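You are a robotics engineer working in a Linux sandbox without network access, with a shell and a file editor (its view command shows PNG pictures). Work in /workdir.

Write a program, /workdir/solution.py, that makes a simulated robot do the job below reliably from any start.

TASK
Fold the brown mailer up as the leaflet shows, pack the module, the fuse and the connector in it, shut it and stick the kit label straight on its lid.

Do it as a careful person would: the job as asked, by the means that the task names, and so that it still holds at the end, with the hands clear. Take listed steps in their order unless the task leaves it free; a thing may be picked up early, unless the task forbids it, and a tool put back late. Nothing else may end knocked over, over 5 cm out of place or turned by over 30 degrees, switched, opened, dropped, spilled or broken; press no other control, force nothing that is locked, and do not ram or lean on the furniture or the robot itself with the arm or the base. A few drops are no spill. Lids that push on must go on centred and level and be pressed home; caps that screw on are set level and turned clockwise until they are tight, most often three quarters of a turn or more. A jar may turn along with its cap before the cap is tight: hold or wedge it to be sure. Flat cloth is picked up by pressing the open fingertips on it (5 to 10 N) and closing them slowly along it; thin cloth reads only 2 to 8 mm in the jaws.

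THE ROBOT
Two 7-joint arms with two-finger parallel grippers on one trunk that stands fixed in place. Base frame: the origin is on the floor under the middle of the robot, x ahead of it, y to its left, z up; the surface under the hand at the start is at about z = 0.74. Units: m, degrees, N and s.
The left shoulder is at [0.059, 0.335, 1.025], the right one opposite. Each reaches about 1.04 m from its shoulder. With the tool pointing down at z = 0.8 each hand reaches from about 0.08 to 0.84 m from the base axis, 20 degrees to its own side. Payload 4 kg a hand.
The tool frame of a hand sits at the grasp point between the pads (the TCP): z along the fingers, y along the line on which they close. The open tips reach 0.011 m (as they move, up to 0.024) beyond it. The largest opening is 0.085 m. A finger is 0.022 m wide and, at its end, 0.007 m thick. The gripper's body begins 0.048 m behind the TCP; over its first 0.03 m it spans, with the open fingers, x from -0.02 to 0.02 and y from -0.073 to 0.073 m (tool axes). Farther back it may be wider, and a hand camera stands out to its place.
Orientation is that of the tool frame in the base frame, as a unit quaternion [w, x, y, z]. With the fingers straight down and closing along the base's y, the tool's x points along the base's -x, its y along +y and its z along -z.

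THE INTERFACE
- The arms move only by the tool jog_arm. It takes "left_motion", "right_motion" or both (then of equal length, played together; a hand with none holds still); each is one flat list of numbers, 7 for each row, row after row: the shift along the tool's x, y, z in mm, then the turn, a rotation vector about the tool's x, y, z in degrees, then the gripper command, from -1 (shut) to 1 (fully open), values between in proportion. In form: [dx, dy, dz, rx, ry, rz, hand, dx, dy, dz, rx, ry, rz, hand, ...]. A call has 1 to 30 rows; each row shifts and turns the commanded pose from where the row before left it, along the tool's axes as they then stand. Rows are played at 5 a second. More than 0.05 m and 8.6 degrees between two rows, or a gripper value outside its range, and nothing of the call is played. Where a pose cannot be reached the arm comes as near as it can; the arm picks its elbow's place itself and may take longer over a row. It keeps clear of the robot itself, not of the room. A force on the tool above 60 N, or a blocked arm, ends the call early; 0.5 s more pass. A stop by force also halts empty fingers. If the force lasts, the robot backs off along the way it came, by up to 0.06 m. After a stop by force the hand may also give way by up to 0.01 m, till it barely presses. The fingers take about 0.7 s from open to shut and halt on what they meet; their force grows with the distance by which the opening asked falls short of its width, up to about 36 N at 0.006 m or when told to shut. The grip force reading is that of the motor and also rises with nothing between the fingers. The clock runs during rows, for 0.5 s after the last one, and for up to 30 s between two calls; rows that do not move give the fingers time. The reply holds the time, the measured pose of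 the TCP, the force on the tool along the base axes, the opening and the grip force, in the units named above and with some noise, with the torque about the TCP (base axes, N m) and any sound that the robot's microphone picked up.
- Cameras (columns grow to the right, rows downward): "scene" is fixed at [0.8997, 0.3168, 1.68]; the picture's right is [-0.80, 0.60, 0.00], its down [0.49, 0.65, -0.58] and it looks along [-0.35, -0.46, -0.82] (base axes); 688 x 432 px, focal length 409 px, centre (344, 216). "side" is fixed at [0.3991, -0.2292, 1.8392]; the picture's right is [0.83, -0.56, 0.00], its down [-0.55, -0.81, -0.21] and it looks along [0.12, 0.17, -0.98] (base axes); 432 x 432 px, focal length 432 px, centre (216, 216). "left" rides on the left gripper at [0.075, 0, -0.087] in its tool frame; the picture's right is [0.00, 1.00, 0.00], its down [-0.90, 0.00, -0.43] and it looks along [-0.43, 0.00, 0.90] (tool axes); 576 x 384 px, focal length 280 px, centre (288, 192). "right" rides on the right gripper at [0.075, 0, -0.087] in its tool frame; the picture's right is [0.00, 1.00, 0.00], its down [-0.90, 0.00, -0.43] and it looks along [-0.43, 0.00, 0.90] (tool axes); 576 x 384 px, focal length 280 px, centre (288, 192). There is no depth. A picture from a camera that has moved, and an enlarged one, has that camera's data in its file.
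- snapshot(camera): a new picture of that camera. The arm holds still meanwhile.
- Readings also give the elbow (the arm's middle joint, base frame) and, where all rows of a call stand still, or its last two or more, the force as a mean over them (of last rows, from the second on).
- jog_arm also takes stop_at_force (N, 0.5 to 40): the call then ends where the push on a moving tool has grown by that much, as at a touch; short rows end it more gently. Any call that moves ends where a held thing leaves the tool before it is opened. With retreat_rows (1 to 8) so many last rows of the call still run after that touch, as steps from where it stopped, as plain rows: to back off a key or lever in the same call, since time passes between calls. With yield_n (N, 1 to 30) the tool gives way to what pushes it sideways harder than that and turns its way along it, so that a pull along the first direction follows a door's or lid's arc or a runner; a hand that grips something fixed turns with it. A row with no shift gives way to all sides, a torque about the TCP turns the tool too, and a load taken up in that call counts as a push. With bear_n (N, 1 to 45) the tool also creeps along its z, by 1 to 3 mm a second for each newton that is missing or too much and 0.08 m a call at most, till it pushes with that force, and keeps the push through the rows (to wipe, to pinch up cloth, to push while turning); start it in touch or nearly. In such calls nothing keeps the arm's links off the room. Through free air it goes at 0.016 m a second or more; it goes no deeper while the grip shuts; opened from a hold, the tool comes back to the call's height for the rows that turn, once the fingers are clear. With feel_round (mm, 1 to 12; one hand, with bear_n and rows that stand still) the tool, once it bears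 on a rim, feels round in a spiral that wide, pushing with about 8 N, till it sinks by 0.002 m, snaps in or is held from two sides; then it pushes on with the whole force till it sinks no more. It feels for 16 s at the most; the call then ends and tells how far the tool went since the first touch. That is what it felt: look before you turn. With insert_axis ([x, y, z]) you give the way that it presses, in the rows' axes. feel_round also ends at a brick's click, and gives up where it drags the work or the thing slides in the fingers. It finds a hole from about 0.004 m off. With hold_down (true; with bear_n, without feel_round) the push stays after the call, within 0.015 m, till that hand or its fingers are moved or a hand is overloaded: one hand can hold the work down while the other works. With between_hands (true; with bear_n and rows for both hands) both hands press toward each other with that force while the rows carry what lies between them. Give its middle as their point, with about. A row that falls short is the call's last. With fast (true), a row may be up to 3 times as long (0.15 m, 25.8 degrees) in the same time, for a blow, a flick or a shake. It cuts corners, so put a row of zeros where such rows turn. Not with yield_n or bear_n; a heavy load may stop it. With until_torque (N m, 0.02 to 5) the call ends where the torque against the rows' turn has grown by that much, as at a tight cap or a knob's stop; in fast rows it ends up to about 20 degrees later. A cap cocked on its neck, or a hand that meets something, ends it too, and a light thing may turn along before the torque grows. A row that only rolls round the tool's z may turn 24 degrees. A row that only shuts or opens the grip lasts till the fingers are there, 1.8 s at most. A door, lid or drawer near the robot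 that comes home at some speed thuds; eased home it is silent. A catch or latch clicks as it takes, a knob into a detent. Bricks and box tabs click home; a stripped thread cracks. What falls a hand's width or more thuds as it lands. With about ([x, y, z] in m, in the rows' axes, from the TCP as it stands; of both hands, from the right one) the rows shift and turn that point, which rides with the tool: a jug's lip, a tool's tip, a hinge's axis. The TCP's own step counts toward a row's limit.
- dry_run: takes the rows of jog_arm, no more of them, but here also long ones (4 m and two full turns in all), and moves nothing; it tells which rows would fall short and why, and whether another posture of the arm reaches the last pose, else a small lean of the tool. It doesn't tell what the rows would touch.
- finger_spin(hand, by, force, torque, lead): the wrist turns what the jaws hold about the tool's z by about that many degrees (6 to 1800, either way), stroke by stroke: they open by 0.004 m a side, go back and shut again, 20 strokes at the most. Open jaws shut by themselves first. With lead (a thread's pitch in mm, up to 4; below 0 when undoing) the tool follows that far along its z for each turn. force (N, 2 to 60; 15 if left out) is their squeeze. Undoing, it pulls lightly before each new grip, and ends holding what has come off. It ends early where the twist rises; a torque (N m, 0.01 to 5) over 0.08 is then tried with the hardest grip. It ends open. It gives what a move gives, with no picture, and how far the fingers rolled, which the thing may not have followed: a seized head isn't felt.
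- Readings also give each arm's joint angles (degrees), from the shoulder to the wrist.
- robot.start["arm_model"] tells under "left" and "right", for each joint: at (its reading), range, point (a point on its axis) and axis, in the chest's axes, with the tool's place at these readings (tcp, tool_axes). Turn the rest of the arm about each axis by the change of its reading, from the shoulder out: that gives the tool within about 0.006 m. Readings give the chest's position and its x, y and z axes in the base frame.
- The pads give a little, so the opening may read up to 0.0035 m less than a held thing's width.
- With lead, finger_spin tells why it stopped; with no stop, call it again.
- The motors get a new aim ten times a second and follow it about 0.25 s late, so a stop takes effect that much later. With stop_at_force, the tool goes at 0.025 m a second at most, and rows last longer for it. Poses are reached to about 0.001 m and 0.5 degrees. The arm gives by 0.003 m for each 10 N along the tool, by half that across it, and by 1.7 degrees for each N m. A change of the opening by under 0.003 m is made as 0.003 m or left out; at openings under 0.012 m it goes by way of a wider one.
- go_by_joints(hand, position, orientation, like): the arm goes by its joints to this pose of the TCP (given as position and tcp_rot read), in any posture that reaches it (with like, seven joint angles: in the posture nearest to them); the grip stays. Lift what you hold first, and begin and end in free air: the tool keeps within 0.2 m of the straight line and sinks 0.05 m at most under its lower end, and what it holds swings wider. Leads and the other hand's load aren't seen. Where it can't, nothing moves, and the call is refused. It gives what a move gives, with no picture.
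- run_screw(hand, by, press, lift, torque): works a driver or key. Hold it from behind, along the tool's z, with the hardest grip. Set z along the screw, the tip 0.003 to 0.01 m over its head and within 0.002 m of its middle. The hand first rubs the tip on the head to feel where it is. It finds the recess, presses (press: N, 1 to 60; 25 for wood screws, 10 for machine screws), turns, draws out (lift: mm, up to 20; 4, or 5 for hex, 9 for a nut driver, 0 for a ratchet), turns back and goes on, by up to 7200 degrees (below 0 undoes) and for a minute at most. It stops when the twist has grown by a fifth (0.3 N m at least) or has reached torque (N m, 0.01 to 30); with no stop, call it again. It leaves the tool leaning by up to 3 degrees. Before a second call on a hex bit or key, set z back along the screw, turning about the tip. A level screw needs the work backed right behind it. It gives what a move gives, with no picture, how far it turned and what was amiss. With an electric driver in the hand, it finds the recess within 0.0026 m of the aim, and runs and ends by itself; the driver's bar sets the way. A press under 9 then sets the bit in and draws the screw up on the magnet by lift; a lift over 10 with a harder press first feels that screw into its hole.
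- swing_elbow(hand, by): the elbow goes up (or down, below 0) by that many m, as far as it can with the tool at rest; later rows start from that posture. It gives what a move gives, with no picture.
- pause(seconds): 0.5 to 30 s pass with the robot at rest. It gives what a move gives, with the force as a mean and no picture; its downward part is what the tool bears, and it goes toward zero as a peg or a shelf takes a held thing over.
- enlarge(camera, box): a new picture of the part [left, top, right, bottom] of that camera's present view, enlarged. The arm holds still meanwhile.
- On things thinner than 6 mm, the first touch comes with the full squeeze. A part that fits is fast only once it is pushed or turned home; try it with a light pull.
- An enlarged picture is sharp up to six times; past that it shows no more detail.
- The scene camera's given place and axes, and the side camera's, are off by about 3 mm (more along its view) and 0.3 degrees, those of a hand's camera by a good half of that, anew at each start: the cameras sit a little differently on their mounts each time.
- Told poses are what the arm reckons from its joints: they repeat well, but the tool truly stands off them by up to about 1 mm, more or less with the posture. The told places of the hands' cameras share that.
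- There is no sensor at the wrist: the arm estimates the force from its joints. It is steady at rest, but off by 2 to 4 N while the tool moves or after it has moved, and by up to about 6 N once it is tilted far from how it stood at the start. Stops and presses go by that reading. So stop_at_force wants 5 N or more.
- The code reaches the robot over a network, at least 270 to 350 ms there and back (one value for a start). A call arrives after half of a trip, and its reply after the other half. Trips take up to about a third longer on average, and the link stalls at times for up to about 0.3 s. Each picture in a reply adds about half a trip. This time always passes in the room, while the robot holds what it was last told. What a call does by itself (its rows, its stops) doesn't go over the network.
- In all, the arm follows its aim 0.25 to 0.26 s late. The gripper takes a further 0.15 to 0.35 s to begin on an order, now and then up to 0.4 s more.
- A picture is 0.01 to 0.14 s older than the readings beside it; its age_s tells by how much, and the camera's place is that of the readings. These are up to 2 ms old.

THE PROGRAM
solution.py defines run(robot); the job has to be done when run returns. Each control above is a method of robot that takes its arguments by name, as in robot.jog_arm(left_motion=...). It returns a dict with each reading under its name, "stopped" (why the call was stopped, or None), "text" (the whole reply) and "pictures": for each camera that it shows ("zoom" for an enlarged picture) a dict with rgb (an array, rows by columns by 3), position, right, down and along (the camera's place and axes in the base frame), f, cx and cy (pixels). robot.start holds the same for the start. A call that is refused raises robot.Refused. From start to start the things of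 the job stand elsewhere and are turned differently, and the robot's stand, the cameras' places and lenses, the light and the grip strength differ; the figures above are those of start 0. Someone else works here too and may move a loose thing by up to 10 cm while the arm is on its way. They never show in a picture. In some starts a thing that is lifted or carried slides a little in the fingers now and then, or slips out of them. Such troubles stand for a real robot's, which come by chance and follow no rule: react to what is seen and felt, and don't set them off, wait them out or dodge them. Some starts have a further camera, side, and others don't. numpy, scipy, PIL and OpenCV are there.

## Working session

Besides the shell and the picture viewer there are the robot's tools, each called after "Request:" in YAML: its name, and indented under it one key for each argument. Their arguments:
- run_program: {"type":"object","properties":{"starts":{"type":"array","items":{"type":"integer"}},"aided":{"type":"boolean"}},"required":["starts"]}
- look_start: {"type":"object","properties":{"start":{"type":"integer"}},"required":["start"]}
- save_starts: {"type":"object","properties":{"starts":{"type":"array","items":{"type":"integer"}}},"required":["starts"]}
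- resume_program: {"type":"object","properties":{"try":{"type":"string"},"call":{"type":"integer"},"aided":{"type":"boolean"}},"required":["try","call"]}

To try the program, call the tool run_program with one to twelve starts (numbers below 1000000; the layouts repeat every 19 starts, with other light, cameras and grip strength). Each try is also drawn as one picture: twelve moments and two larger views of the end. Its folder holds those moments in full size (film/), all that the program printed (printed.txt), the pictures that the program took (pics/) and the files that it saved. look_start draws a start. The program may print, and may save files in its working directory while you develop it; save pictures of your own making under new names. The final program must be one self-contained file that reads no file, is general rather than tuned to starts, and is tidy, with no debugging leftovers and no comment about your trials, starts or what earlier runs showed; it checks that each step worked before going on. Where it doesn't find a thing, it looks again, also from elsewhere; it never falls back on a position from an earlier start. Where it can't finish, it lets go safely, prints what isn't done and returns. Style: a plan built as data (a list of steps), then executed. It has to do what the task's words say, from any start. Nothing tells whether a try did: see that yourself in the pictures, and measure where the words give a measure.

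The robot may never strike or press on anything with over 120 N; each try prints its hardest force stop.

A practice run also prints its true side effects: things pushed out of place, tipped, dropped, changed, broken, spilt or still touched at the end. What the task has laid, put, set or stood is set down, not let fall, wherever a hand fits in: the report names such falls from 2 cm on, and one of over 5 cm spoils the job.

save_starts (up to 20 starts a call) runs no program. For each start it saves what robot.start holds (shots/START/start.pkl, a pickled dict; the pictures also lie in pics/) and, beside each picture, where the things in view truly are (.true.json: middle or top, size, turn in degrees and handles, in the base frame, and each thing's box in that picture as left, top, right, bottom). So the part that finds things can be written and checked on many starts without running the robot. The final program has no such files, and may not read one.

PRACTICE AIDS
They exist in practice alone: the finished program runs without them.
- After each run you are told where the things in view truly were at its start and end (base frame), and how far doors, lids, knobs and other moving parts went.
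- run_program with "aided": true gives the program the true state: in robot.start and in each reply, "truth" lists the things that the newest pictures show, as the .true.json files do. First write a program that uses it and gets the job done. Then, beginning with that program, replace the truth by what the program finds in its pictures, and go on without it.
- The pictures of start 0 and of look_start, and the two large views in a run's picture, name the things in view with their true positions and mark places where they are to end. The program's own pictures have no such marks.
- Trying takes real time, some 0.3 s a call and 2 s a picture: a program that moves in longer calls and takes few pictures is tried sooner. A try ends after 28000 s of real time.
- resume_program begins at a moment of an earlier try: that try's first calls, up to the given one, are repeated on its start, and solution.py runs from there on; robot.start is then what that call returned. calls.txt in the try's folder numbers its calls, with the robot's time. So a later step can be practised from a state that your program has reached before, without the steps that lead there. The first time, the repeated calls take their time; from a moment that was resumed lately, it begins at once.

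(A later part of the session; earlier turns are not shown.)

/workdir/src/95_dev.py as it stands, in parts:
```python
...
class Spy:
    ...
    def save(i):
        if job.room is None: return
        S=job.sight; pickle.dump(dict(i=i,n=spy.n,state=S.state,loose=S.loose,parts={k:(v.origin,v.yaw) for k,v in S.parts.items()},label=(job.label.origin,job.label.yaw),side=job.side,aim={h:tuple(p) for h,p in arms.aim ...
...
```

```bash
cd /workdir; cat src/70_pack.py src/80_plan.py src/95_dev.py; cat tmp/l.sh; cat dev/load.py
```

```text
    # ---- the parts

    def seek(self, name):
        """Look for a part where it last was, then all over the table."""
        last = self.sight.parts[name].origin
        for x, y in [last[:2], (450, 330), (620, 200), (400, 60), (450, -150)]:
            hand = "left" if y > -120 else "right"
            self.rest(OTHER[hand])
            found = self.sight.find_parts([self.view(hand, np.array([x, y, last[2]]))])
            self.sight.parts.update(found)
            if name in found:
                return
        raise Trouble(f"the {name} isn't to be seen")

    def pick(self, name):
        """Take a part by its long sides; gives the hand, and the part's frame as it is held."""
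        arms, sight = self.arms, self.sight
        width = PARTS[name][1]
        for _ in range(4):
            known = sight.parts[name]
            hand = "left" if known.origin[1] > -120 else "right"
            away = heading(known.origin - arms.shoulder[hand])
            part = Frame(known.origin, away + wrap(known.yaw - away, 180))
            self.rest(OTHER[hand])
            hover = arms.viewpoint(hand, part.origin, part.axes @ X, 150)
            arms.approach(hand, hover)
            seen = sight.find_parts([sight.snap(hand)]).get(name)
            if seen is None:
                self.seek(name)
                continue
            sight.parts[name] = seen
            if norm(seen.origin - known.origin) < 25:
                break
        else:
            raise Trouble(f"the {name} doesn't stay put")
        part = Frame(seen.origin, part.yaw + wrap(seen.yaw - part.yaw, 180))
        grasp = part.tip(Z * GRASP, lean(X, 0, X), width)
        arms.go(hand, grasp.grip(width + 18).shift(Z * 40).slow(4))
        arms.trim(hand)
        shut, loose = grasp.grip(0), grasp.grip(width + 18)
        arms.go(hand, loose.slow(4), shut.slow(6))
        self.way_back[hand] = [shut.shift(Z * 110), shut.shift(Z * 15), shut.shift(Z).slow(3),
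                               loose.slow(5)]
        arms.go(hand, shut.shift(Z * 15).slow(3), shut.shift(Z * 35).slow(2))
        self.check_held(hand, name)
        return hand, part

    def check_held(self, hand, name):
        if not min(PARTS[name][1:]) - 8 < self.arms.gap(hand) < PARTS[name][1] + 6:
            del self.way_back[hand]
            raise Trouble(f"the {name} isn't in the fingers")

    def set_down(self, hand, name, pose, height, via=None):
        """Carry a part to a pose, no higher than need be, and let it go there."""
        arms = self.arms
        width = arms.gap(hand)
        pose = pose.shift(pose.axes[:, 2] * (tip_reach(0) - tip_reach(width)))
        over = pose.shift(Z * height)
        mailer = KDTree(self.sight.frame().to_base(skin(self.sight.state)))
        first = over if via is None else over.shift(via)
        points = np.vstack([hull(step) - Z * 12 for step in arms.route(hand, first)])
        if mailer.query(points)[0].min() < 25 or self.room.clearance(points).min() < 10:
            arms.travel({hand: arms.above(hand, first)})
        else:
            arms.travel({hand: first})
        arms.go(hand, first, over)
        arms.trim(hand)
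        self.check_held(hand, name)
        arms.go(hand, pose.shift(Z * 14), pose.slow(4))
        self.check_held(hand, name)
        del self.way_back[hand]
        arms.go(hand, pose.grip(width + 9).slow(5), over.grip(width + 9))

    def pack(self, name, x):
        """Set a part crosswise on the floor, the hand leaning clear of the walls and the lid."""
        length, width, _ = PARTS[name]
        if name in self.packed("left"):
            return
        hand, _ = self.pick(name)
        frame, tilt = self.sight.frame(), 14 * np.sign(x)
        axes = rotation(X * 5) @ lean(-X, tilt, -Y)
        z = CARD + 1 + GRASP + width / 2 * abs(sin(tilt)) + length / 2 * sin(5)
        via = frame.axes @ [190 * OUTWARD[hand] - x, -40, 0]
        self.set_down(hand, name, frame.tip(np.array([x, 2, z]), axes), 75, via)
        self.arms.go(hand, self.arms.aim[hand].shift(frame.axes @ [0, -25, 60]))
        if name not in self.packed(hand):
            raise Trouble(f"the {name} isn't in the tray")

    def packed(self, hand):
        view = self.view(hand, self.sight.frame().to_base(-Y * 60))
        self.sight.update([view])
        frame = self.sight.frame()
        return [name for name, part in self.sight.find_parts([view]).items()
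                if (abs(frame.from_base(part.origin)[:2]) < [70, 30]).all()]

    # ---- the lid

    def fold_wing(self, side):
        arms, sight, hand = self.arms, self.sight, side_hand(side)
        holder = OTHER[hand]
        self.rest(hand)
        grip = self.pinch_flap(holder, -side, -10)
        arms.go(holder, grip.shift(-Z * 8).slow(3))
        frame, angles = sight.frame(side), sight.angles(side)

        def pushing(angle, off=0):
            return behind(frame, "wing", {**angles, "wing": angle}, 39, 180.5, lean(X, 55, -Y), off)

        start, outward = pushing(0, 12), frame.axes @ X
        arms.approach(hand, start.shift(outward * 70 + Z * 100), start.shift(outward * 50 + Z * 10))
        arms.go(hand, start)
        self.overfold(hand, pushing, 0, 152, 80)
        arms.go(hand, pushing(80).shift(outward * 70 + Z * 10))
        self.let_go(holder)
        self.look(HANDS, {("wing", side): 92})
        self.require("the lid's wing", ("wing", side), 75, 120)

    def pinch_flap(self, hand, side, out):
        arms, sight = self.arms, self.sight
        self.look([hand])
        frame, angles = sight.frame(side), sight.angles()
        wide, shut = on_flap(frame, angles, out, 25, 40), on_flap(frame, angles, out, 25)
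        arms.travel({hand: arms.above(hand, wide, HIGH + 20)})
        arms.go(hand, wide.back(75 - out).slow(2))
        arms.trim(hand)
        arms.go(hand, wide, wide, shut.slow(6))
        if not 1.2 < arms.gap(hand) < 7:
            raise Trouble("the fingers missed the flap")
        return shut

    def hold_rim(self, side):
        """Bear on the top of a side wall, out of the lid's way."""
        hand = side_hand(side)
        self.look([hand])
        frame = self.sight.frame(side)
        pose = frame.tip(np.array([93.5, 0, 62]), lean(X, 30, X), OPEN)
        self.arms.approach(hand, pose.shift(frame.axes @ [60, 0, 170]),
                           pose.shift(frame.axes @ [8, 0, 22]))
        self.bear(hand, pose, 25)

    def fold_flap(self):
        arms, sight = self.arms, self.sight
        self.rest("left")
        self.hold_rim(-1)
        self.pinch_flap("left", 1, 12)
        frame, now = sight.frame(), sight.angles()

        def bending(lid, flap, gap=0):
            return on_flap(frame, {"back": 89, "lid": lid, "flap": flap}, 12, 25, gap)

        keys = [(now["lid"] + now["back"] - 89, now["flap"]), (-6, 20), (-12, 45), (-15, 72)]
        arms.go("left", *[bending(*key) for key in through(keys, 5)])
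        arms.wait(5)
        loose = bending(-5, 44, 24)
        arms.go("left", *[bending(*key) for key in steps((-15, 72), (-5, 44), 5)], loose.slow(5),
                loose.back(60))
        self.look(["left"], {"flap": 39})
        self.let_go("right")
        self.require("the flap", "flap", 25, 75)

    def shut_lid(self):
        """Draw the lid over by its flap, lead the flap in behind the front wall, press it home."""
        arms, sight = self.arms, self.sight
        self.rest("left")
        self.hold_rim(-1)
        self.look(["left"])
        frame, now = sight.frame(), sight.angles()
        hooks = [(now["lid"] + now["back"] - 90, now["flap"], 47, 0), (12, 52, 46, 0), (24, 66, 44, 0),
                 (30, 82, 42, 0), (36, 98, 40, 0), (44, 112, 38, 10)]
        spans = [(44, 112, 38, 45), (56, 114, 33, 36), (64, 114, 29, 33), (72, 109, 26, 33)]
        pushes = [(72, 28, 36), (73, 20, 56), (80, 10, 66), (90, 3, 66)]
        arms.approach("left", hooking(frame, *hooks[0]).shift(Z * 50), hooking(frame, *hooks[0], 8))
        arms.go("left", *[hooking(frame, *key) for key in through(hooks, 4)],
                *[spanning(frame, *key) for key in through(spans, 2.5)[1:]],
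                *[on_lid(frame, *key) for key in through(pushes, 2.5)[1:]])
        home = on_lid(frame, *pushes[-1])
        arms.go("left", home.shift(-Z * 5).slow(4))
        arms.wait(6)
        arms.go("left", home.shift(Z * 10).slow(4))
        self.let_go("right")
        self.look(HANDS, {"back": 90, "lid": 90, "flap": 92})
        self.require("the lid", "lid", 84, 97)

    # ---- the label

    def label_grasp(self):
        """The hand, and the swing and tilt with which it best gets at a free corner."""
        arms, options = self.arms, []
        mailer = KDTree(self.sight.frame().to_base(skin(self.sight.state)))
        for hand in HANDS:
            frame = Frame(self.label.origin, self.label.yaw, 1 if hand == "right" else -1)
            for swing in (0, -15, -30, -45):
                for tilt in (75, 70, 65):
                    poses = [at_corner(frame, swing, tilt, 24, back) for back in (0, 50)]
                    points = np.vstack([hull(pose)[8:] for pose in poses])
                    spare = [min(arms.slack(hand, pose.at, pose.axes) for pose in poses),
                             self.room.clearance(points[points[:, 2] > arms.table + 80]).min() / 3,
                             mailer.query(points)[0].min() / 3 - 10]
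                    options.append((min(*spare, 8) + swing / 15 + tilt / 4, hand, swing, tilt))
        return max(options)[1:]

    def take_label(self):
        arms, sight = self.arms, self.sight
        hand = "right" if self.label.origin[1] < 0 else "left"
        self.rest(OTHER[hand])
        for distance in (HIGH - FEEDER, 150):
            view = self.view(hand, self.label.to_base(Y * 25), X, distance)
            guess = sight.spot_label([view])
            if guess is None:
                raise Trouble("the label isn't on its feeder")
            self.label, strength = sight.fit_label(view, guess)
        if strength < 0.35:
            raise Trouble("the label's edges aren't clear")
        self.rest(hand)
        hand, swing, tilt = self.grasp = self.label_grasp()
        frame = Frame(self.label.origin, self.label.yaw, 1 if hand == "right" else -1)
        arms.approach(hand, at_corner(frame, swing, 35, 24, 80).shift(Z * 120),
                      at_corner(frame, swing, 55, 24, 80).shift(Z * 30),
                      at_corner(frame, swing, tilt, 24, 50))
        shut = at_corner(frame, swing, tilt)
        arms.go(hand, at_corner(frame, swing, tilt, 24).slow(4), shut.slow(6))
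        arms.go(hand, *[shut.shift(frame.axes @ [0, -back, up]).slow(4)
                        for back, up in ((2, 5), (5, 15), (10, 60), (10, 120))])
        sight.snap(hand); self.lg('label',hand)

    def stick_label(self):
        arms, sight = self.arms, self.sight
        hand, swing, _ = self.grasp
        pin = OTHER[hand]
        self.look([pin])
        mailer = sight.frame()
        frame = Frame(mailer.to_base([0, 1.6, 59]), mailer.yaw + 180, 1 if hand == "right" else -1)

        def laying(back, height, gap=0):
            return at_corner(frame, swing, 65, gap, back, -Z).shift(Z * height)

        def dab(x, y):
            return frame.touch(np.array([x, y, 0]), -Z, lean(-X, 20, -X))

        arms.go(hand, laying(-7, 140), laying(-7, 90))
        arms.trim(hand)
        self.view(pin, frame.to_base(-X * 110), distance=HIGH - 59); sight.snap(hand)
        arms.approach(pin, dab(-22, 0).shift(Z * 110))
        arms.go(hand, laying(-8, 40).slow(4), laying(-4, 25).slow(3), laying(-1, 11).slow(3))
        arms.go(pin, dab(-22, 0).shift(Z * 15), dab(-22, 0).shift(-Z * 6).slow(4))
        arms.go(hand, laying(-1, 11, 14).slow(5), laying(13, 11, 14).slow(4), laying(38, 11, 14).slow(4),
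                laying(80, 60, 14))
        self.rest(hand)
        for x in (-36, -12, 12, 36):
            arms.go(pin, *[dab(x, y).shift(Z * z).slow(2) for y in (22, 0, -22) for z in (8, -5, -5, 8)])
        self.rest(pin)
        self.look(HANDS)
        self.view(pin, frame.origin, distance=160)


# ---------------------------------------------------------------- the plan

PLAN = [
    ("find the mailer, the parts and the label", Job.survey),
    ("make room to work", Job.clear_way),
    ("lay the blank sideways", Job.lay_sideways),
    ("raise the back wall", Job.raise_back),
    ("raise the front wall", Job.raise_front),
    ("turn the lid towards the robot", Job.turn_to_robot),
    ("fold in the first two ears", Job.fold_ears, 1),
    ("fold in the other two ears", Job.fold_ears, -1),
    ("raise the first side wall", Job.raise_side, -1),
    ("raise the other side wall", Job.raise_side, 1),
    ("roll in the first side wall", Job.roll_side, 1),
    ("roll in the other side wall", Job.roll_side, -1),
    ("pack the module", Job.pack, "module", 0),
    ("pack the fuse", Job.pack, "fuse", -53),
    ("pack the connector", Job.pack, "connector", 53),
    ("fold the lid's first wing", Job.fold_wing, 1),
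    ("fold the lid's other wing", Job.fold_wing, -1),
    ("fold the flap", Job.fold_flap),
    ("shut the lid", Job.shut_lid),
    ("take the label", Job.take_label),
    ("stick the label on the lid", Job.stick_label),
]


TR=lambda *a,**k:None
import pickle, time, traceback, os, glob
class Spy:
    def __init__(s,r):
        s.r=r; s.Refused=r.Refused; s.n=0; s.T={}; s.f=open('log.txt','w'); s.start=r.start; s.t=0; s.note(r.start); s.fresh={}
    def note(s,r):
        s.fresh={t['name']:t for t in r.get('truth',[]) or []}; s.T.update(s.fresh); s.t=r.get('time_s',s.t)
    def log(s,*a): print(*a,file=s.f,flush=True)
    def __getattr__(s,k):
        def f(**kw):
            r=getattr(s.r,k)(**kw); s.n+=1
            if k in('snapshot','enlarge'): s.note(r)
            else:
                s.t=r.get('time_s',s.t)
                if r.get('stopped'): s.log(f'  #{s.n} STOP',r['stopped'][:110])
                if r.get('heard'): s.log(f'  #{s.n} heard',r['heard'])
                if k=='swing_elbow': s.log(f'  #{s.n} swing',kw['hand'],np.round(100*np.array(r[kw['hand']+'_elbow'])).astype(int).tolist())
                for key in r:
                    if 'out of reach' in key: s.log(f'  #{s.n}',key[:11],r[key],'elbows',r['left_elbow'],r['right_elbow'],'at',r['left_position'],r['right_position'])
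            return r
        return f
def short(k): return k[0].upper() if k in('back','lid','front') else 'T' if k=='flap' else ''.join(w[0] for w in k[0].split())+'+-'[k[1]<0]
def truth_of(T,k):
    n={'back':'back wall','front':'front wall','lid':'lid','flap':'tuck flap'}.get(k) or ('right ' if k[1]>0 else 'left ')+{'outer':'outer wall','strip':'wall top','inner':'inner wall','wing':'lid wing'}.get(k[0],k[0])
    return T.get('brown mailer '+n,{}).get('now')
def run(robot):
    spy=Spy(robot); first=0
    if 'arm_model' not in robot.start or robot.start.get('time_s',0)>1 or RESUME:
        st=pickle.load(open('/workdir/shots/0/start.pkl','rb')); spy.start={**st,**robot.pause(seconds=0.5)}
    job=Job(spy); arms=job.arms
    if RESUME:
        d=pickle.load(open('/workdir/runs/'+RESUME,'rb')); first=d['i']; spy.n=d['n']+1
        job.sight.state,job.sight.loose=d['state'],d['loose']; job.sight.parts={k:Frame(*v) for k,v in d['parts'].items()}
        job.label=Frame(*d['label']); job.side=d['side']; arms.aim={h:Pose(*p) for h,p in d['aim'].items()}; job.__dict__.update(d['more'])
        job.room=Room.__new__(Room); job.room.__dict__.update(arms=arms,sight=job.sight,points=level_grid(740),edge=d['edge'],distance=d['distance'].astype(float))
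    def save(i):
        if job.room is None: return
        S=job.sight; pickle.dump(dict(i=i,n=spy.n,state=S.state,loose=S.loose,parts={k:(v.origin,v.yaw) for k,v in S.parts.items()},label=(job.label.origin,job.label.yaw),side=job.side,aim={h:tuple(p) for h,p in arms.aim.items()},edge=job.room.edge,distance=job.room.distance.astype(np.int16),more={k:v for k,v in job.__dict__.items() if k not in('arms','sight','room','label','side')}),open(f'state{i}.pkl','wb'))
    upd=Sight.update; pend={}
    snap0=Sight.snap
    def snap(self,h):
        v=snap0(self,h); pend.update(spy.fresh); return v
    def update(self,views,expected=None):
        before=dict(self.state); loose=set(self.loose); t=time.time()
        try: upd(self,views,expected)
        finally:
            s=self.state; m=pend.get('brown mailer'); f=lambda v:'?' if v is None else f'{v:.0f}'
            pickle.dump((before,loose,expected,s,dict(pend)),open(f'fit{spy.n}.pkl','wb'))
            e='' if not m else f"err {s['x']-1000*m['centre'][0]:.1f} {s['y']-1000*m['centre'][1]:.1f} {wrap(s['yaw']-m['yaw']):.1f}"+(f" TILT {m['tilt']}" if m['tilt'] else '')
            spy.log(f"  #{spy.n} {''.join(v.hand[0] for v in views)} ({s['x']:.0f},{s['y']:.0f},{s['yaw']:.0f}) {e} mis {1000*self.misfit(s,views):.0f}",*[f"{short(k)}{f(s.get(k))}/{f(truth_of(pend,k))}" for k in sorted(self.loose,key=str)]); pend.clear()
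    Sight.update=update; Sight.snap=snap
    def lg(tag,h): spy.log(f'  #{spy.n} {tag} {h} lag',np.round(arms.lag(h),1).tolist(),'F',np.round(arms.read(h,'force')).tolist(),'gap',round(arms.gap(h),1))
    job.lg=lg; job.log=spy.log
    def tr(tag,*keys,cam=None):
        T={}
        for c in (cam or ('scene',)):
            r=spy.snapshot(camera=c); T.update(spy.fresh)
        m=T.get('brown mailer'); f=lambda v:'?' if v is None else f'{v:.0f}'
        spy.log(f'  #{spy.n} {tag}',*[f'{short(k)}{f(truth_of(T,k))}' for k in keys],m and (np.round(1000*np.array(m['centre'][:2])).tolist(),round(m['yaw']),m['tilt']),*[f"{h[0]}F{np.round(job.sight.frame().axes.T@arms.read(h,'force')).astype(int).tolist()}e{np.round(job.sight.frame().axes.T@arms.lag(h)).astype(int).tolist()}g{arms.gap(h):.1f}".replace(' ','') for h in HANDS])
    global TR; TR=tr
    if 'EXP' in globals(): return EXP(job)
    for i,(text,action,*args) in enumerate(PLAN):
        if i<first or i>LAST: continue
        job.__dict__.pop('lg'); job.__dict__.pop('log'); save(i); job.lg=lg; job.log=spy.log
        spy.log(f'== {i} {text} #{spy.n} t={spy.t:.0f}',*[np.round(100*arms.read(h,'elbow')).astype(int).tolist() for h in HANDS])
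        for attempt in range(TRIES):
            try: action(job,*args); break
            except Trouble as e:
                spy.log(f'  #{spy.n} TROUBLE',e,[f.name for f in traceback.extract_tb(e.__traceback__)][1:]); print(i,'trouble:',e)
                if attempt==TRIES-1: return
                job.recover()
        if i==0: spy.log('  parts',{k:v.origin[:2].round().tolist() for k,v in job.sight.parts.items()},'edge',job.room.edge)
    job.__dict__.pop('lg'); job.__dict__.pop('log'); save(LAST+1); spy.log(f'== end #{spy.n} t={spy.t:.0f}')
#!/bin/bash
# l.sh RUN FROM TO : log lines of steps FROM..TO without swing noise
awk -v a=$2 -v b=$3 '/^==/{on=($2>=a&&$2<=b)} on' /workdir/runs/$1/log.txt | grep -v ' swing \|row 1 elbows' | sed 's/(1 is at the shoulder)//; s/the commanded pose is now the measured one//; s/ [a-z+-]*[0-9-]*\/?//g' | cut -c1-${4:-210}
import glob,pickle,numpy as np,time,cv2
np.set_printoptions(precision=1,suppress=True,linewidth=200)
exec(compile(''.join(open(f).read() for f in sorted(glob.glob('/workdir/src/[1-8]*.py'))),'src','exec'))
class FakeArms: table=740.
```

```bash
cd /workdir; ls runs/075_start0/pics | tail -12; ls runs/075_start5/pics | tail -12;  ls runs/075_start6/pics | tail -12; cat start0/pics/000_scene.json | head -30; tail -12 runs/075_start0/log.txt | cut -c1-200
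```

```text
598_left.json
598_left.png
601_left.json
601_left.png
602_right.json
602_right.png
616_left.json
616_left.png
617_right.json
617_right.png
619_left.json
619_left.png
564_left.json
564_left.png
567_left.json
567_left.png
568_right.json
568_right.png
582_left.json
582_left.png
583_right.json
583_right.png
585_left.json
585_left.png
506_left.json
506_left.png
509_left.json
509_left.png
510_right.json
510_right.png
524_left.json
524_left.png
525_right.json
525_right.png
527_left.json
527_left.png
{"position": [0.8997, 0.3168, 1.68], "right": [-0.7984, 0.6021, 0.0], "down": [0.4915, 0.6517, -0.5777], "along": [-0.3479, -0.4612, -0.8163], "f": 409.3, "cx": 344.0, "cy": 216.0, "age_s": 0.104}== 18 shut the lid #504 t=1299 [25, 38, 140] [16, -24, 142]
  #507 r (464,-3,450) err -1.2 -0.2 0.0 mis 0 w-99/96 w+97/94 B92/89 T39/36 F90/? L-5/-3
  #513 l (464,-2,450) err -0.9 1.4 0.0 mis 0 w-98/96 w+98/? B92/89 T39/36 F89/90 L-6/-3
  #523 swing right [17, -26, 142]
  #523 right hand  row 1 elbows [0.3682, 0.216, 1.288] [0.1689, -0.2558, 1.4249] at [0.5185, -0.0016, 0.8256] [0.4661, -0.2037, 1.0294]
  #526 lr (464,-2,450) err -0.9 0.3 0.1 mis 0 w-98/96 w+98/94 B93/? T89/? F90/? L87/?
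== 19 take the label #526 t=1356 [25, 39, 140] [18, -27, 142]
  #537 label right lag [0.4, 0.5, -0.1] F [-4.0, 0.0, 0.0] gap 0.3
== 20 stick the label on the lid #537 t=1382 [8, 40, 144] [23, -59, 131]
  #539 l (465,-1,450) err -0.5 1.0 0.1 mis 0 w-98/? w+98/94 B93/91 T89/? F90/90 L88/92
  #557 lr (470,2,449) err -0.5 0.2 -0.2 mis 0 w-98/96 w+98/94 B93/91 T89/88 F90/90 L88/92
== end #559 t=1447
```

```bash
cd /workdir; python3 - <<'E'
from PIL import Image
import glob
rows=[]
for s in (0,5,6):
    fs=sorted(glob.glob(f'runs/075_start{s}/pics/*.png'))[-7:]
    print(fs)
    rows.append([fs[0],fs[2],fs[3],fs[-1]])
W,H=480,320
im=Image.new('RGB',(W*4,H*3))
for j,r in enumerate(rows):
    for i,f in enumerate(r): im.paste(Image.open(f).resize((W,H)),(i*W,j*H))
im.save('tmp/lab.png')
E
```

```text
['runs/075_start0/pics/596_right.png', 'runs/075_start0/pics/598_left.png', 'runs/075_start0/pics/601_left.png', 'runs/075_start0/pics/602_right.png', 'runs/075_start0/pics/616_left.png', 'runs/075_start0/pics/617_right.png', 'runs/075_start0/pics/619_left.png']
['runs/075_start5/pics/562_right.png', 'runs/075_start5/pics/564_left.png', 'runs/075_start5/pics/567_left.png', 'runs/075_start5/pics/568_right.png', 'runs/075_start5/pics/582_left.png', 'runs/075_start5/pics/583_right.png', 'runs/075_start5/pics/585_left.png']
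['runs/075_start6/pics/504_right.png', 'runs/075_start6/pics/506_left.png', 'runs/075_start6/pics/509_left.png', 'runs/075_start6/pics/510_right.png', 'runs/075_start6/pics/524_left.png', 'runs/075_start6/pics/525_right.png', 'runs/075_start6/pics/527_left.png']
```

View /workdir/tmp/lab.png

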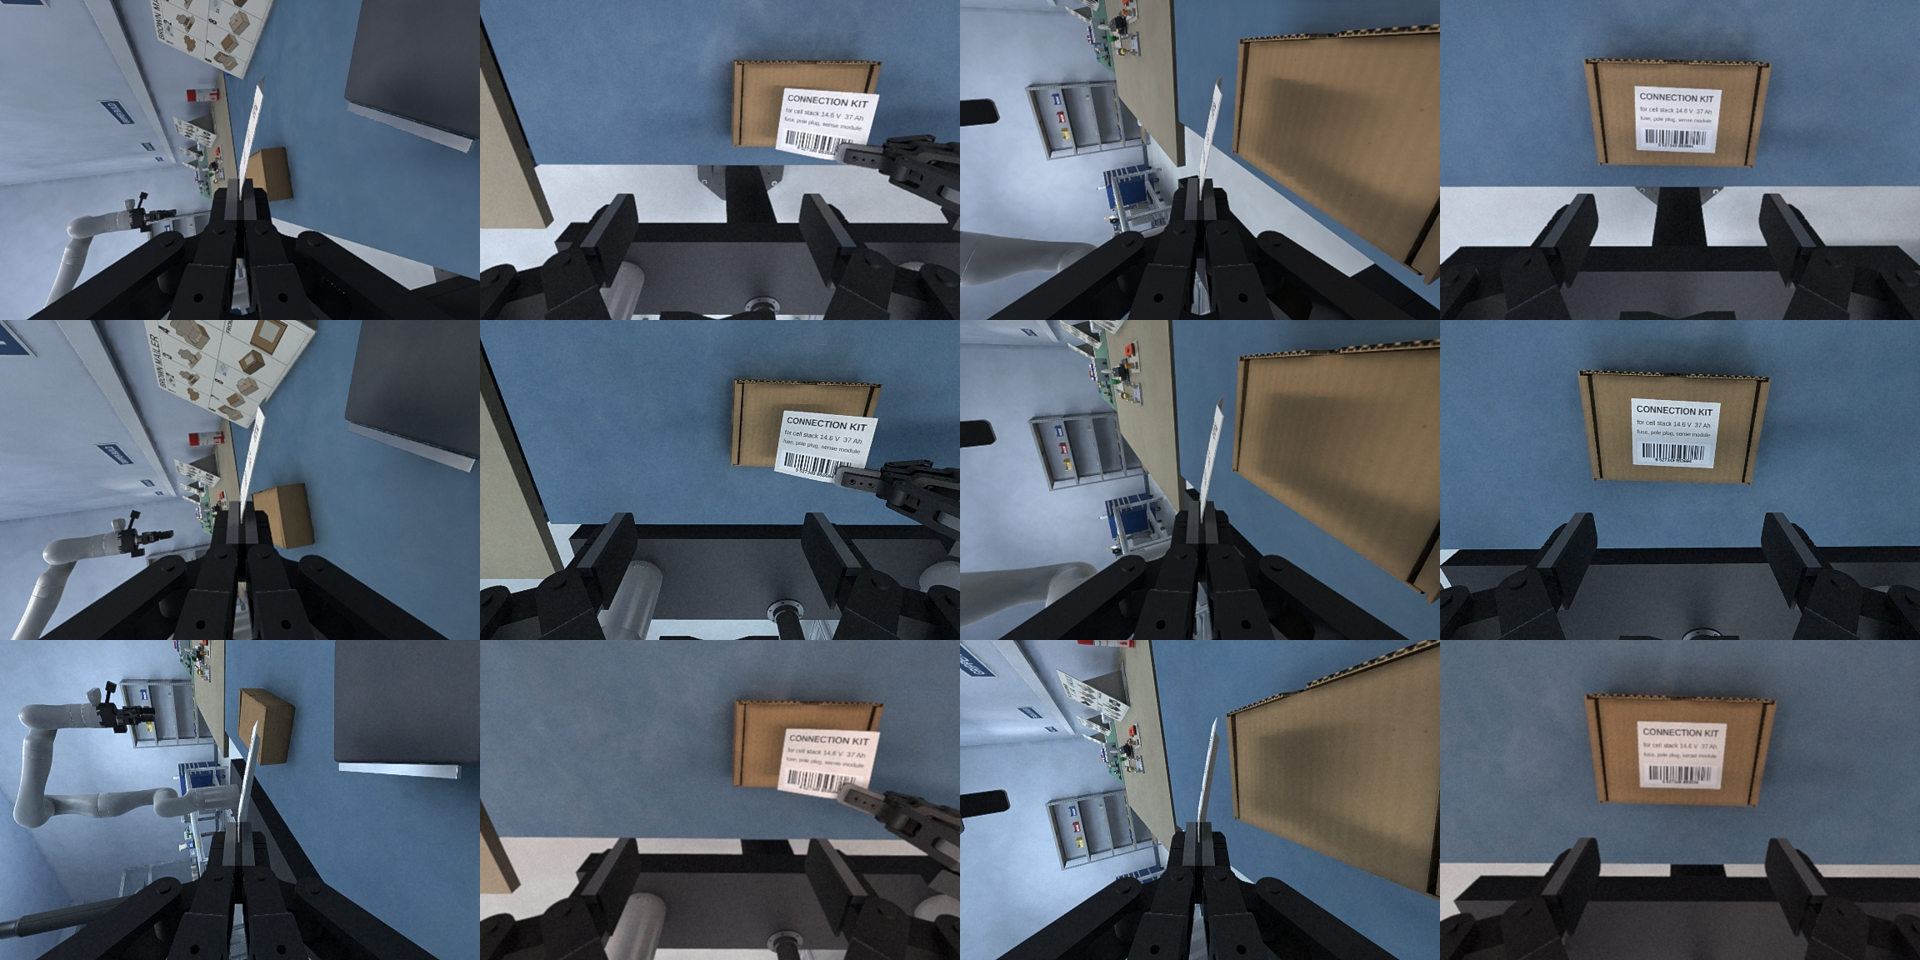

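```bash
cd /workdir; for s in 0 5; do tmp/l.sh 075_start$s 3 17 230 | grep -v '^==' | cut -c1-230 | awk 'NR%1==0' | sed 's/ err [^m]*mis/ m/; s/([0-9,-]*)//' ; echo; done | head -110
```

```text
  #115 r  m 0
  #121 l  m 0
  #134 l  m 0 B57/58 T0/? L8/?
  #146 lr  m 10 B86/87 T-7/1 L-2/-6
  #149 l  m 7 B85/87 T-4/1 L-2/-6
  #155 r  m 4 B85/85 T-4/? L-2/-6
  #175 lr  m 35 B83/85 T-4/1 F92/91 L-2/-6
  #178 lr  m 40 B83/85 T-4/1 F92/91 L-1/-6
  #181 l  m 17 B83/85 T-5/1 F90/91 L-2/-6
  #192 lr  m 20 B78/? T-5/1 F87/? L2/-6
  #195 r  m 13 B76/82 T-5/1 F88/89 L4/-6
  #201 l  m 10 B75/81 T-6/? F87/90 L5/-6
  #223 l  m 5 fe+90/92 B70/73 T-6/? F88/90 L1/-6
  #228 l  m 9 be+90/90 fe+90/92 B67/73 T-4/1 F88/90 L3/-6
  #234 r  m 3 be+92/90 fe+90/92 B68/73 T-4/? F88/90 L4/-6
  #256 r  m 0 be-91/96 be+93/90 fe-90/91 fe+90/92 B69/73 T-4/? F89/91 L2/?
  #261 l  m 1 be+93/90 fe-90/91 fe+90/92 B67/73 T-3/1 F90/90 L2/-6
  #267 r  m 0 be+93/90 fe-90/91 fe+90/92 B70/73 T-3/? F94/90 L1/-6
  #274 r  m 0 be+94/90 fe-90/91 fe+90/92 B88/88 T-3/? F94/90 L-1/-2
  #285 r  m 0 be+94/90 fe-90/91 fe+90/92 B85/84 T-3/? F94/90 L-2/-2
  #291 r  m 0 be-93/90 fe-90/91 i-11/13 o-52/51 s-51/50 B84/? T-3/1 F91/90 L-2/-2
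  #297 l  m 0 be-93/90 fe-90/91 fe+90/92 i-12/13 o-51/51 s-52/50 B84/84 T-3/? F90/90 L-2/-2
  #304 l  m 0 be-93/90 fe-90/91 fe+90/92 i-12/13 o-50/51 s-52/50 B88/88 T-3/? F90/91 L0/-0
  #315 l  m 0 be-93/90 fe-90/91 fe+90/92 i-13/13 o-49/51 s-52/50 B85/84 T-3/? F90/90 L-0/-1
  #320 r  m 2 be-93/90 fe-90/91 i-12/13 i+11/13 s-52/50 B84/? T-3/1 F91/90 L-1/-1
  #326 l  m 0 be-93/90 fe-90/91 fe+90/92 i-12/13 o-50/51 s-52/50 B83/84 T-3/? F91/90 L-1/-1
  #333 l  m 0 be-93/90 fe-90/91 fe+90/92 i-12/13 o-49/50 s-52/50 B87/88 T-3/? F91/90 L2/0
  #340 heard click, click
  #343 l  m 0 be-93/90 fe-90/91 fe+90/90 i-13/13 o-49/50 s-53/50 B87/88 T-3/? F91/90 L2/0
  #349 l  m 27 B87/? T-3/1 F91/90 L2/0
  #355 r  m 0 fe-90/91 B88/88 T-3/? F90/90 L2/-0
  #361 heard click, click
  #365 r  m 0 fe-90/90 B89/89 T-3/? F90/90 L1/-0
  #369 l  m 0 B89/? T-3/1 F90/90 L1/-0
  #383 l  m 0 B89/? T-3/1 F90/90 L1/-0
  #385 l  m 0 B89/? T-3/1 F90/90 L1/-0
  #400 l  m 0 B89/? T-3/1 F90/90 L1/-0
  #402 l  m 0 B89/? T-3/1 F90/90 L1/-0
  #410 STOP stopped in row 9 (left hand): the held thing left the tool; 
  #412 TROUBLE the connector isn't in the fingers ['pack', 'set_down', 'check_held']
  #417 l  m 0 B89/? T-3/1 F90/90 L1/-0
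  #441 l  m 0 B89/89 T-3/1 F90/90 L1/-0
  #444 r  m 0 B89/89 T-3/1 F90/90 L1/-0
  #462 lr  m 0 w+98/95 B90/? T-3/-1 F89/? L-1/-3
  #465 l  m 0 w+98/95 B90/90 T-3/-1 F89/? L-1/-3
  #483 lr  m 0 w-99/96 w+98/94 B91/? T-3/-1 F90/? L-2/-3
  #486 r  m 0 w-100/96 w+98/94 B91/? T-3/-1 F90/90 L-3/-3
  #493 l  m 0 w-99/96 B92/90 T-3/-1 F90/90 L-4/-3
  #501 l  m 0 w-99/96 B91/89 T39/36 F90/90 L-5/-3
  #502 STOP stopped in row 5 (right hand): the held thing left the tool; 

  #103 r  m 0
  #109 l  m 0
  #122 l  m 0 B57/56 T0/? L7/?
  #134 lr  m 10 B87/88 T-5/1 L-2/-5
  #137 l  m 16 B86/88 T-4/1 L-1/-5
  #143 r  m 2 B83/84 T-4/? L-2/-5
  #163 lr  m 33 B83/84 T-5/1 F91/91 L-2/-5
  #166 lr  m 36 B83/84 T-5/1 F91/91 L-2/-5
  #169 l  m 18 B82/84 T-4/1 F90/91 L-0/-5
  #180 lr  m 22 B79/? T-4/1 F87/? L0/-5
  #184 r  m 16 B78/82 T-4/1 F87/89 L3/-5
  #190 l  m 13 B78/81 T-4/? F88/90 L2/-5
  #212 l  m 5 fe+90/91 B73/74 T-4/? F88/90 L-2/-5
  #217 l  m 7 be+95/92 fe+90/91 B73/74 T-4/1 F88/90 L-2/-5
  #223 r  m 4 be+94/92 fe+90/91 B73/74 T-4/? F88/90 L-1/-5
  #245 r  m 0 be+94/92 fe-90/91 fe+90/91 B72/72 T-4/? F88/91 L-3/-5
  #250 l  m 2 be+94/92 fe-90/91 fe+90/91 B72/73 T-3/1 F90/90 L-3/-5
  #257 r  m 0 be+94/92 fe-90/91 fe+90/91 B73/73 T-3/? F90/90 L-3/-5
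  #264 r  m 0 be+94/92 fe-90/91 fe+90/91 B88/89 T-3/? F90/90 L0/-1
  #276 r  m 0 be+95/92 fe-90/91 fe+90/91 B86/85 T-3/? F90/90 L-1/-2
  #282 r  m 0 be-93/89 fe-90/91 i-10/8 o-51/51 s-50/52 B85/? T-3/1 F90/90 L-1/-2
  #288 l  m 0 be-93/89 fe-90/91 fe+90/91 i-11/8 o-50/51 s-51/52 B84/85 T-3/? F90/90 L-1/-2
  #295 l  m 0 be-93/89 fe-90/91 fe+90/91 i-11/8 o-49/50 s-51/52 B87/88 T-3/? F90/91 L1/-1
  #306 l  m 0 be-93/89 fe-90/91 fe+90/91 i-12/8 o-49/50 s-52/52 B85/85 T-3/? F90/90 L-0/-2
  #311 r  m 0 be-93/89 fe-90/91 i-10/8 i+12/10 s-51/52 B84/? T-3/1 F91/91 L-1/-2
  #317 l  m 0 be-93/89 fe-90/91 fe+90/91 i-11/8 o-50/50 s-51/52 B84/85 T-3/? F90/90 L-0/-2
  #324 l  m 0 be-93/89 fe-90/91 fe+90/91 i-11/8 o-49/50 s-52/52 B87/88 T-3/? F90/90 L2/-1
  #330 heard click, click
  #335 l  m 0 be-93/89 fe-90/91 fe+90/90 i-11/8 o-49/50 s-52/52 B87/88 T-3/? F90/90 L1/-1
  #341 l  m 3 B87/? T-4/1 F90/90 L1/-1
  #348 r  m 0 fe-90/91 B87/88 T-4/? F90/91 L0/-1
  #353 heard click, click
  #358 r  m 0 fe-90/90 B88/89 T-4/? F90/91 L0/-2
  #362 l  m 0 B89/? T-4/1 F90/91 L-0/-2
  #377 l  m 0 B89/89 T-4/1 F90/91 L-0/-2
  #379 l  m 0 B89/? T-4/1 F90/91 L-1/-2
  #393 l  m 0 B89/? T-4/1 F90/91 L-1/-2
  #395 l  m 0 B89/? T-4/1 F90/91 L-1/-2
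  #409 l  m 0 B89/? T-4/1 F90/91 L-1/-2
  #412 r  m 0 B89/? T-4/1 F90/91 L-1/-2
  #431 lr  m 0 w+97/95 B89/? T-4/-0 F90/? L-3/-5
  #434 l  m 0 w+97/95 B90/90 T-4/-0 F89/? L-4/-5
  #452 lr  m 0 w-98/96 w+97/95 B91/? T-4/-0 F90/? L-6/-5
  #455 r  m 0 w-98/96 w+97/95 B92/? T-4/-0 F90/90 L-7/-5
  #461 l  m 0 w-97/96 B92/90 T-4/-0 F89/90 L-7/-5
  #469 l  m 0 w-97/95 B92/89 T39/39 F88/90 L-8/-5
```

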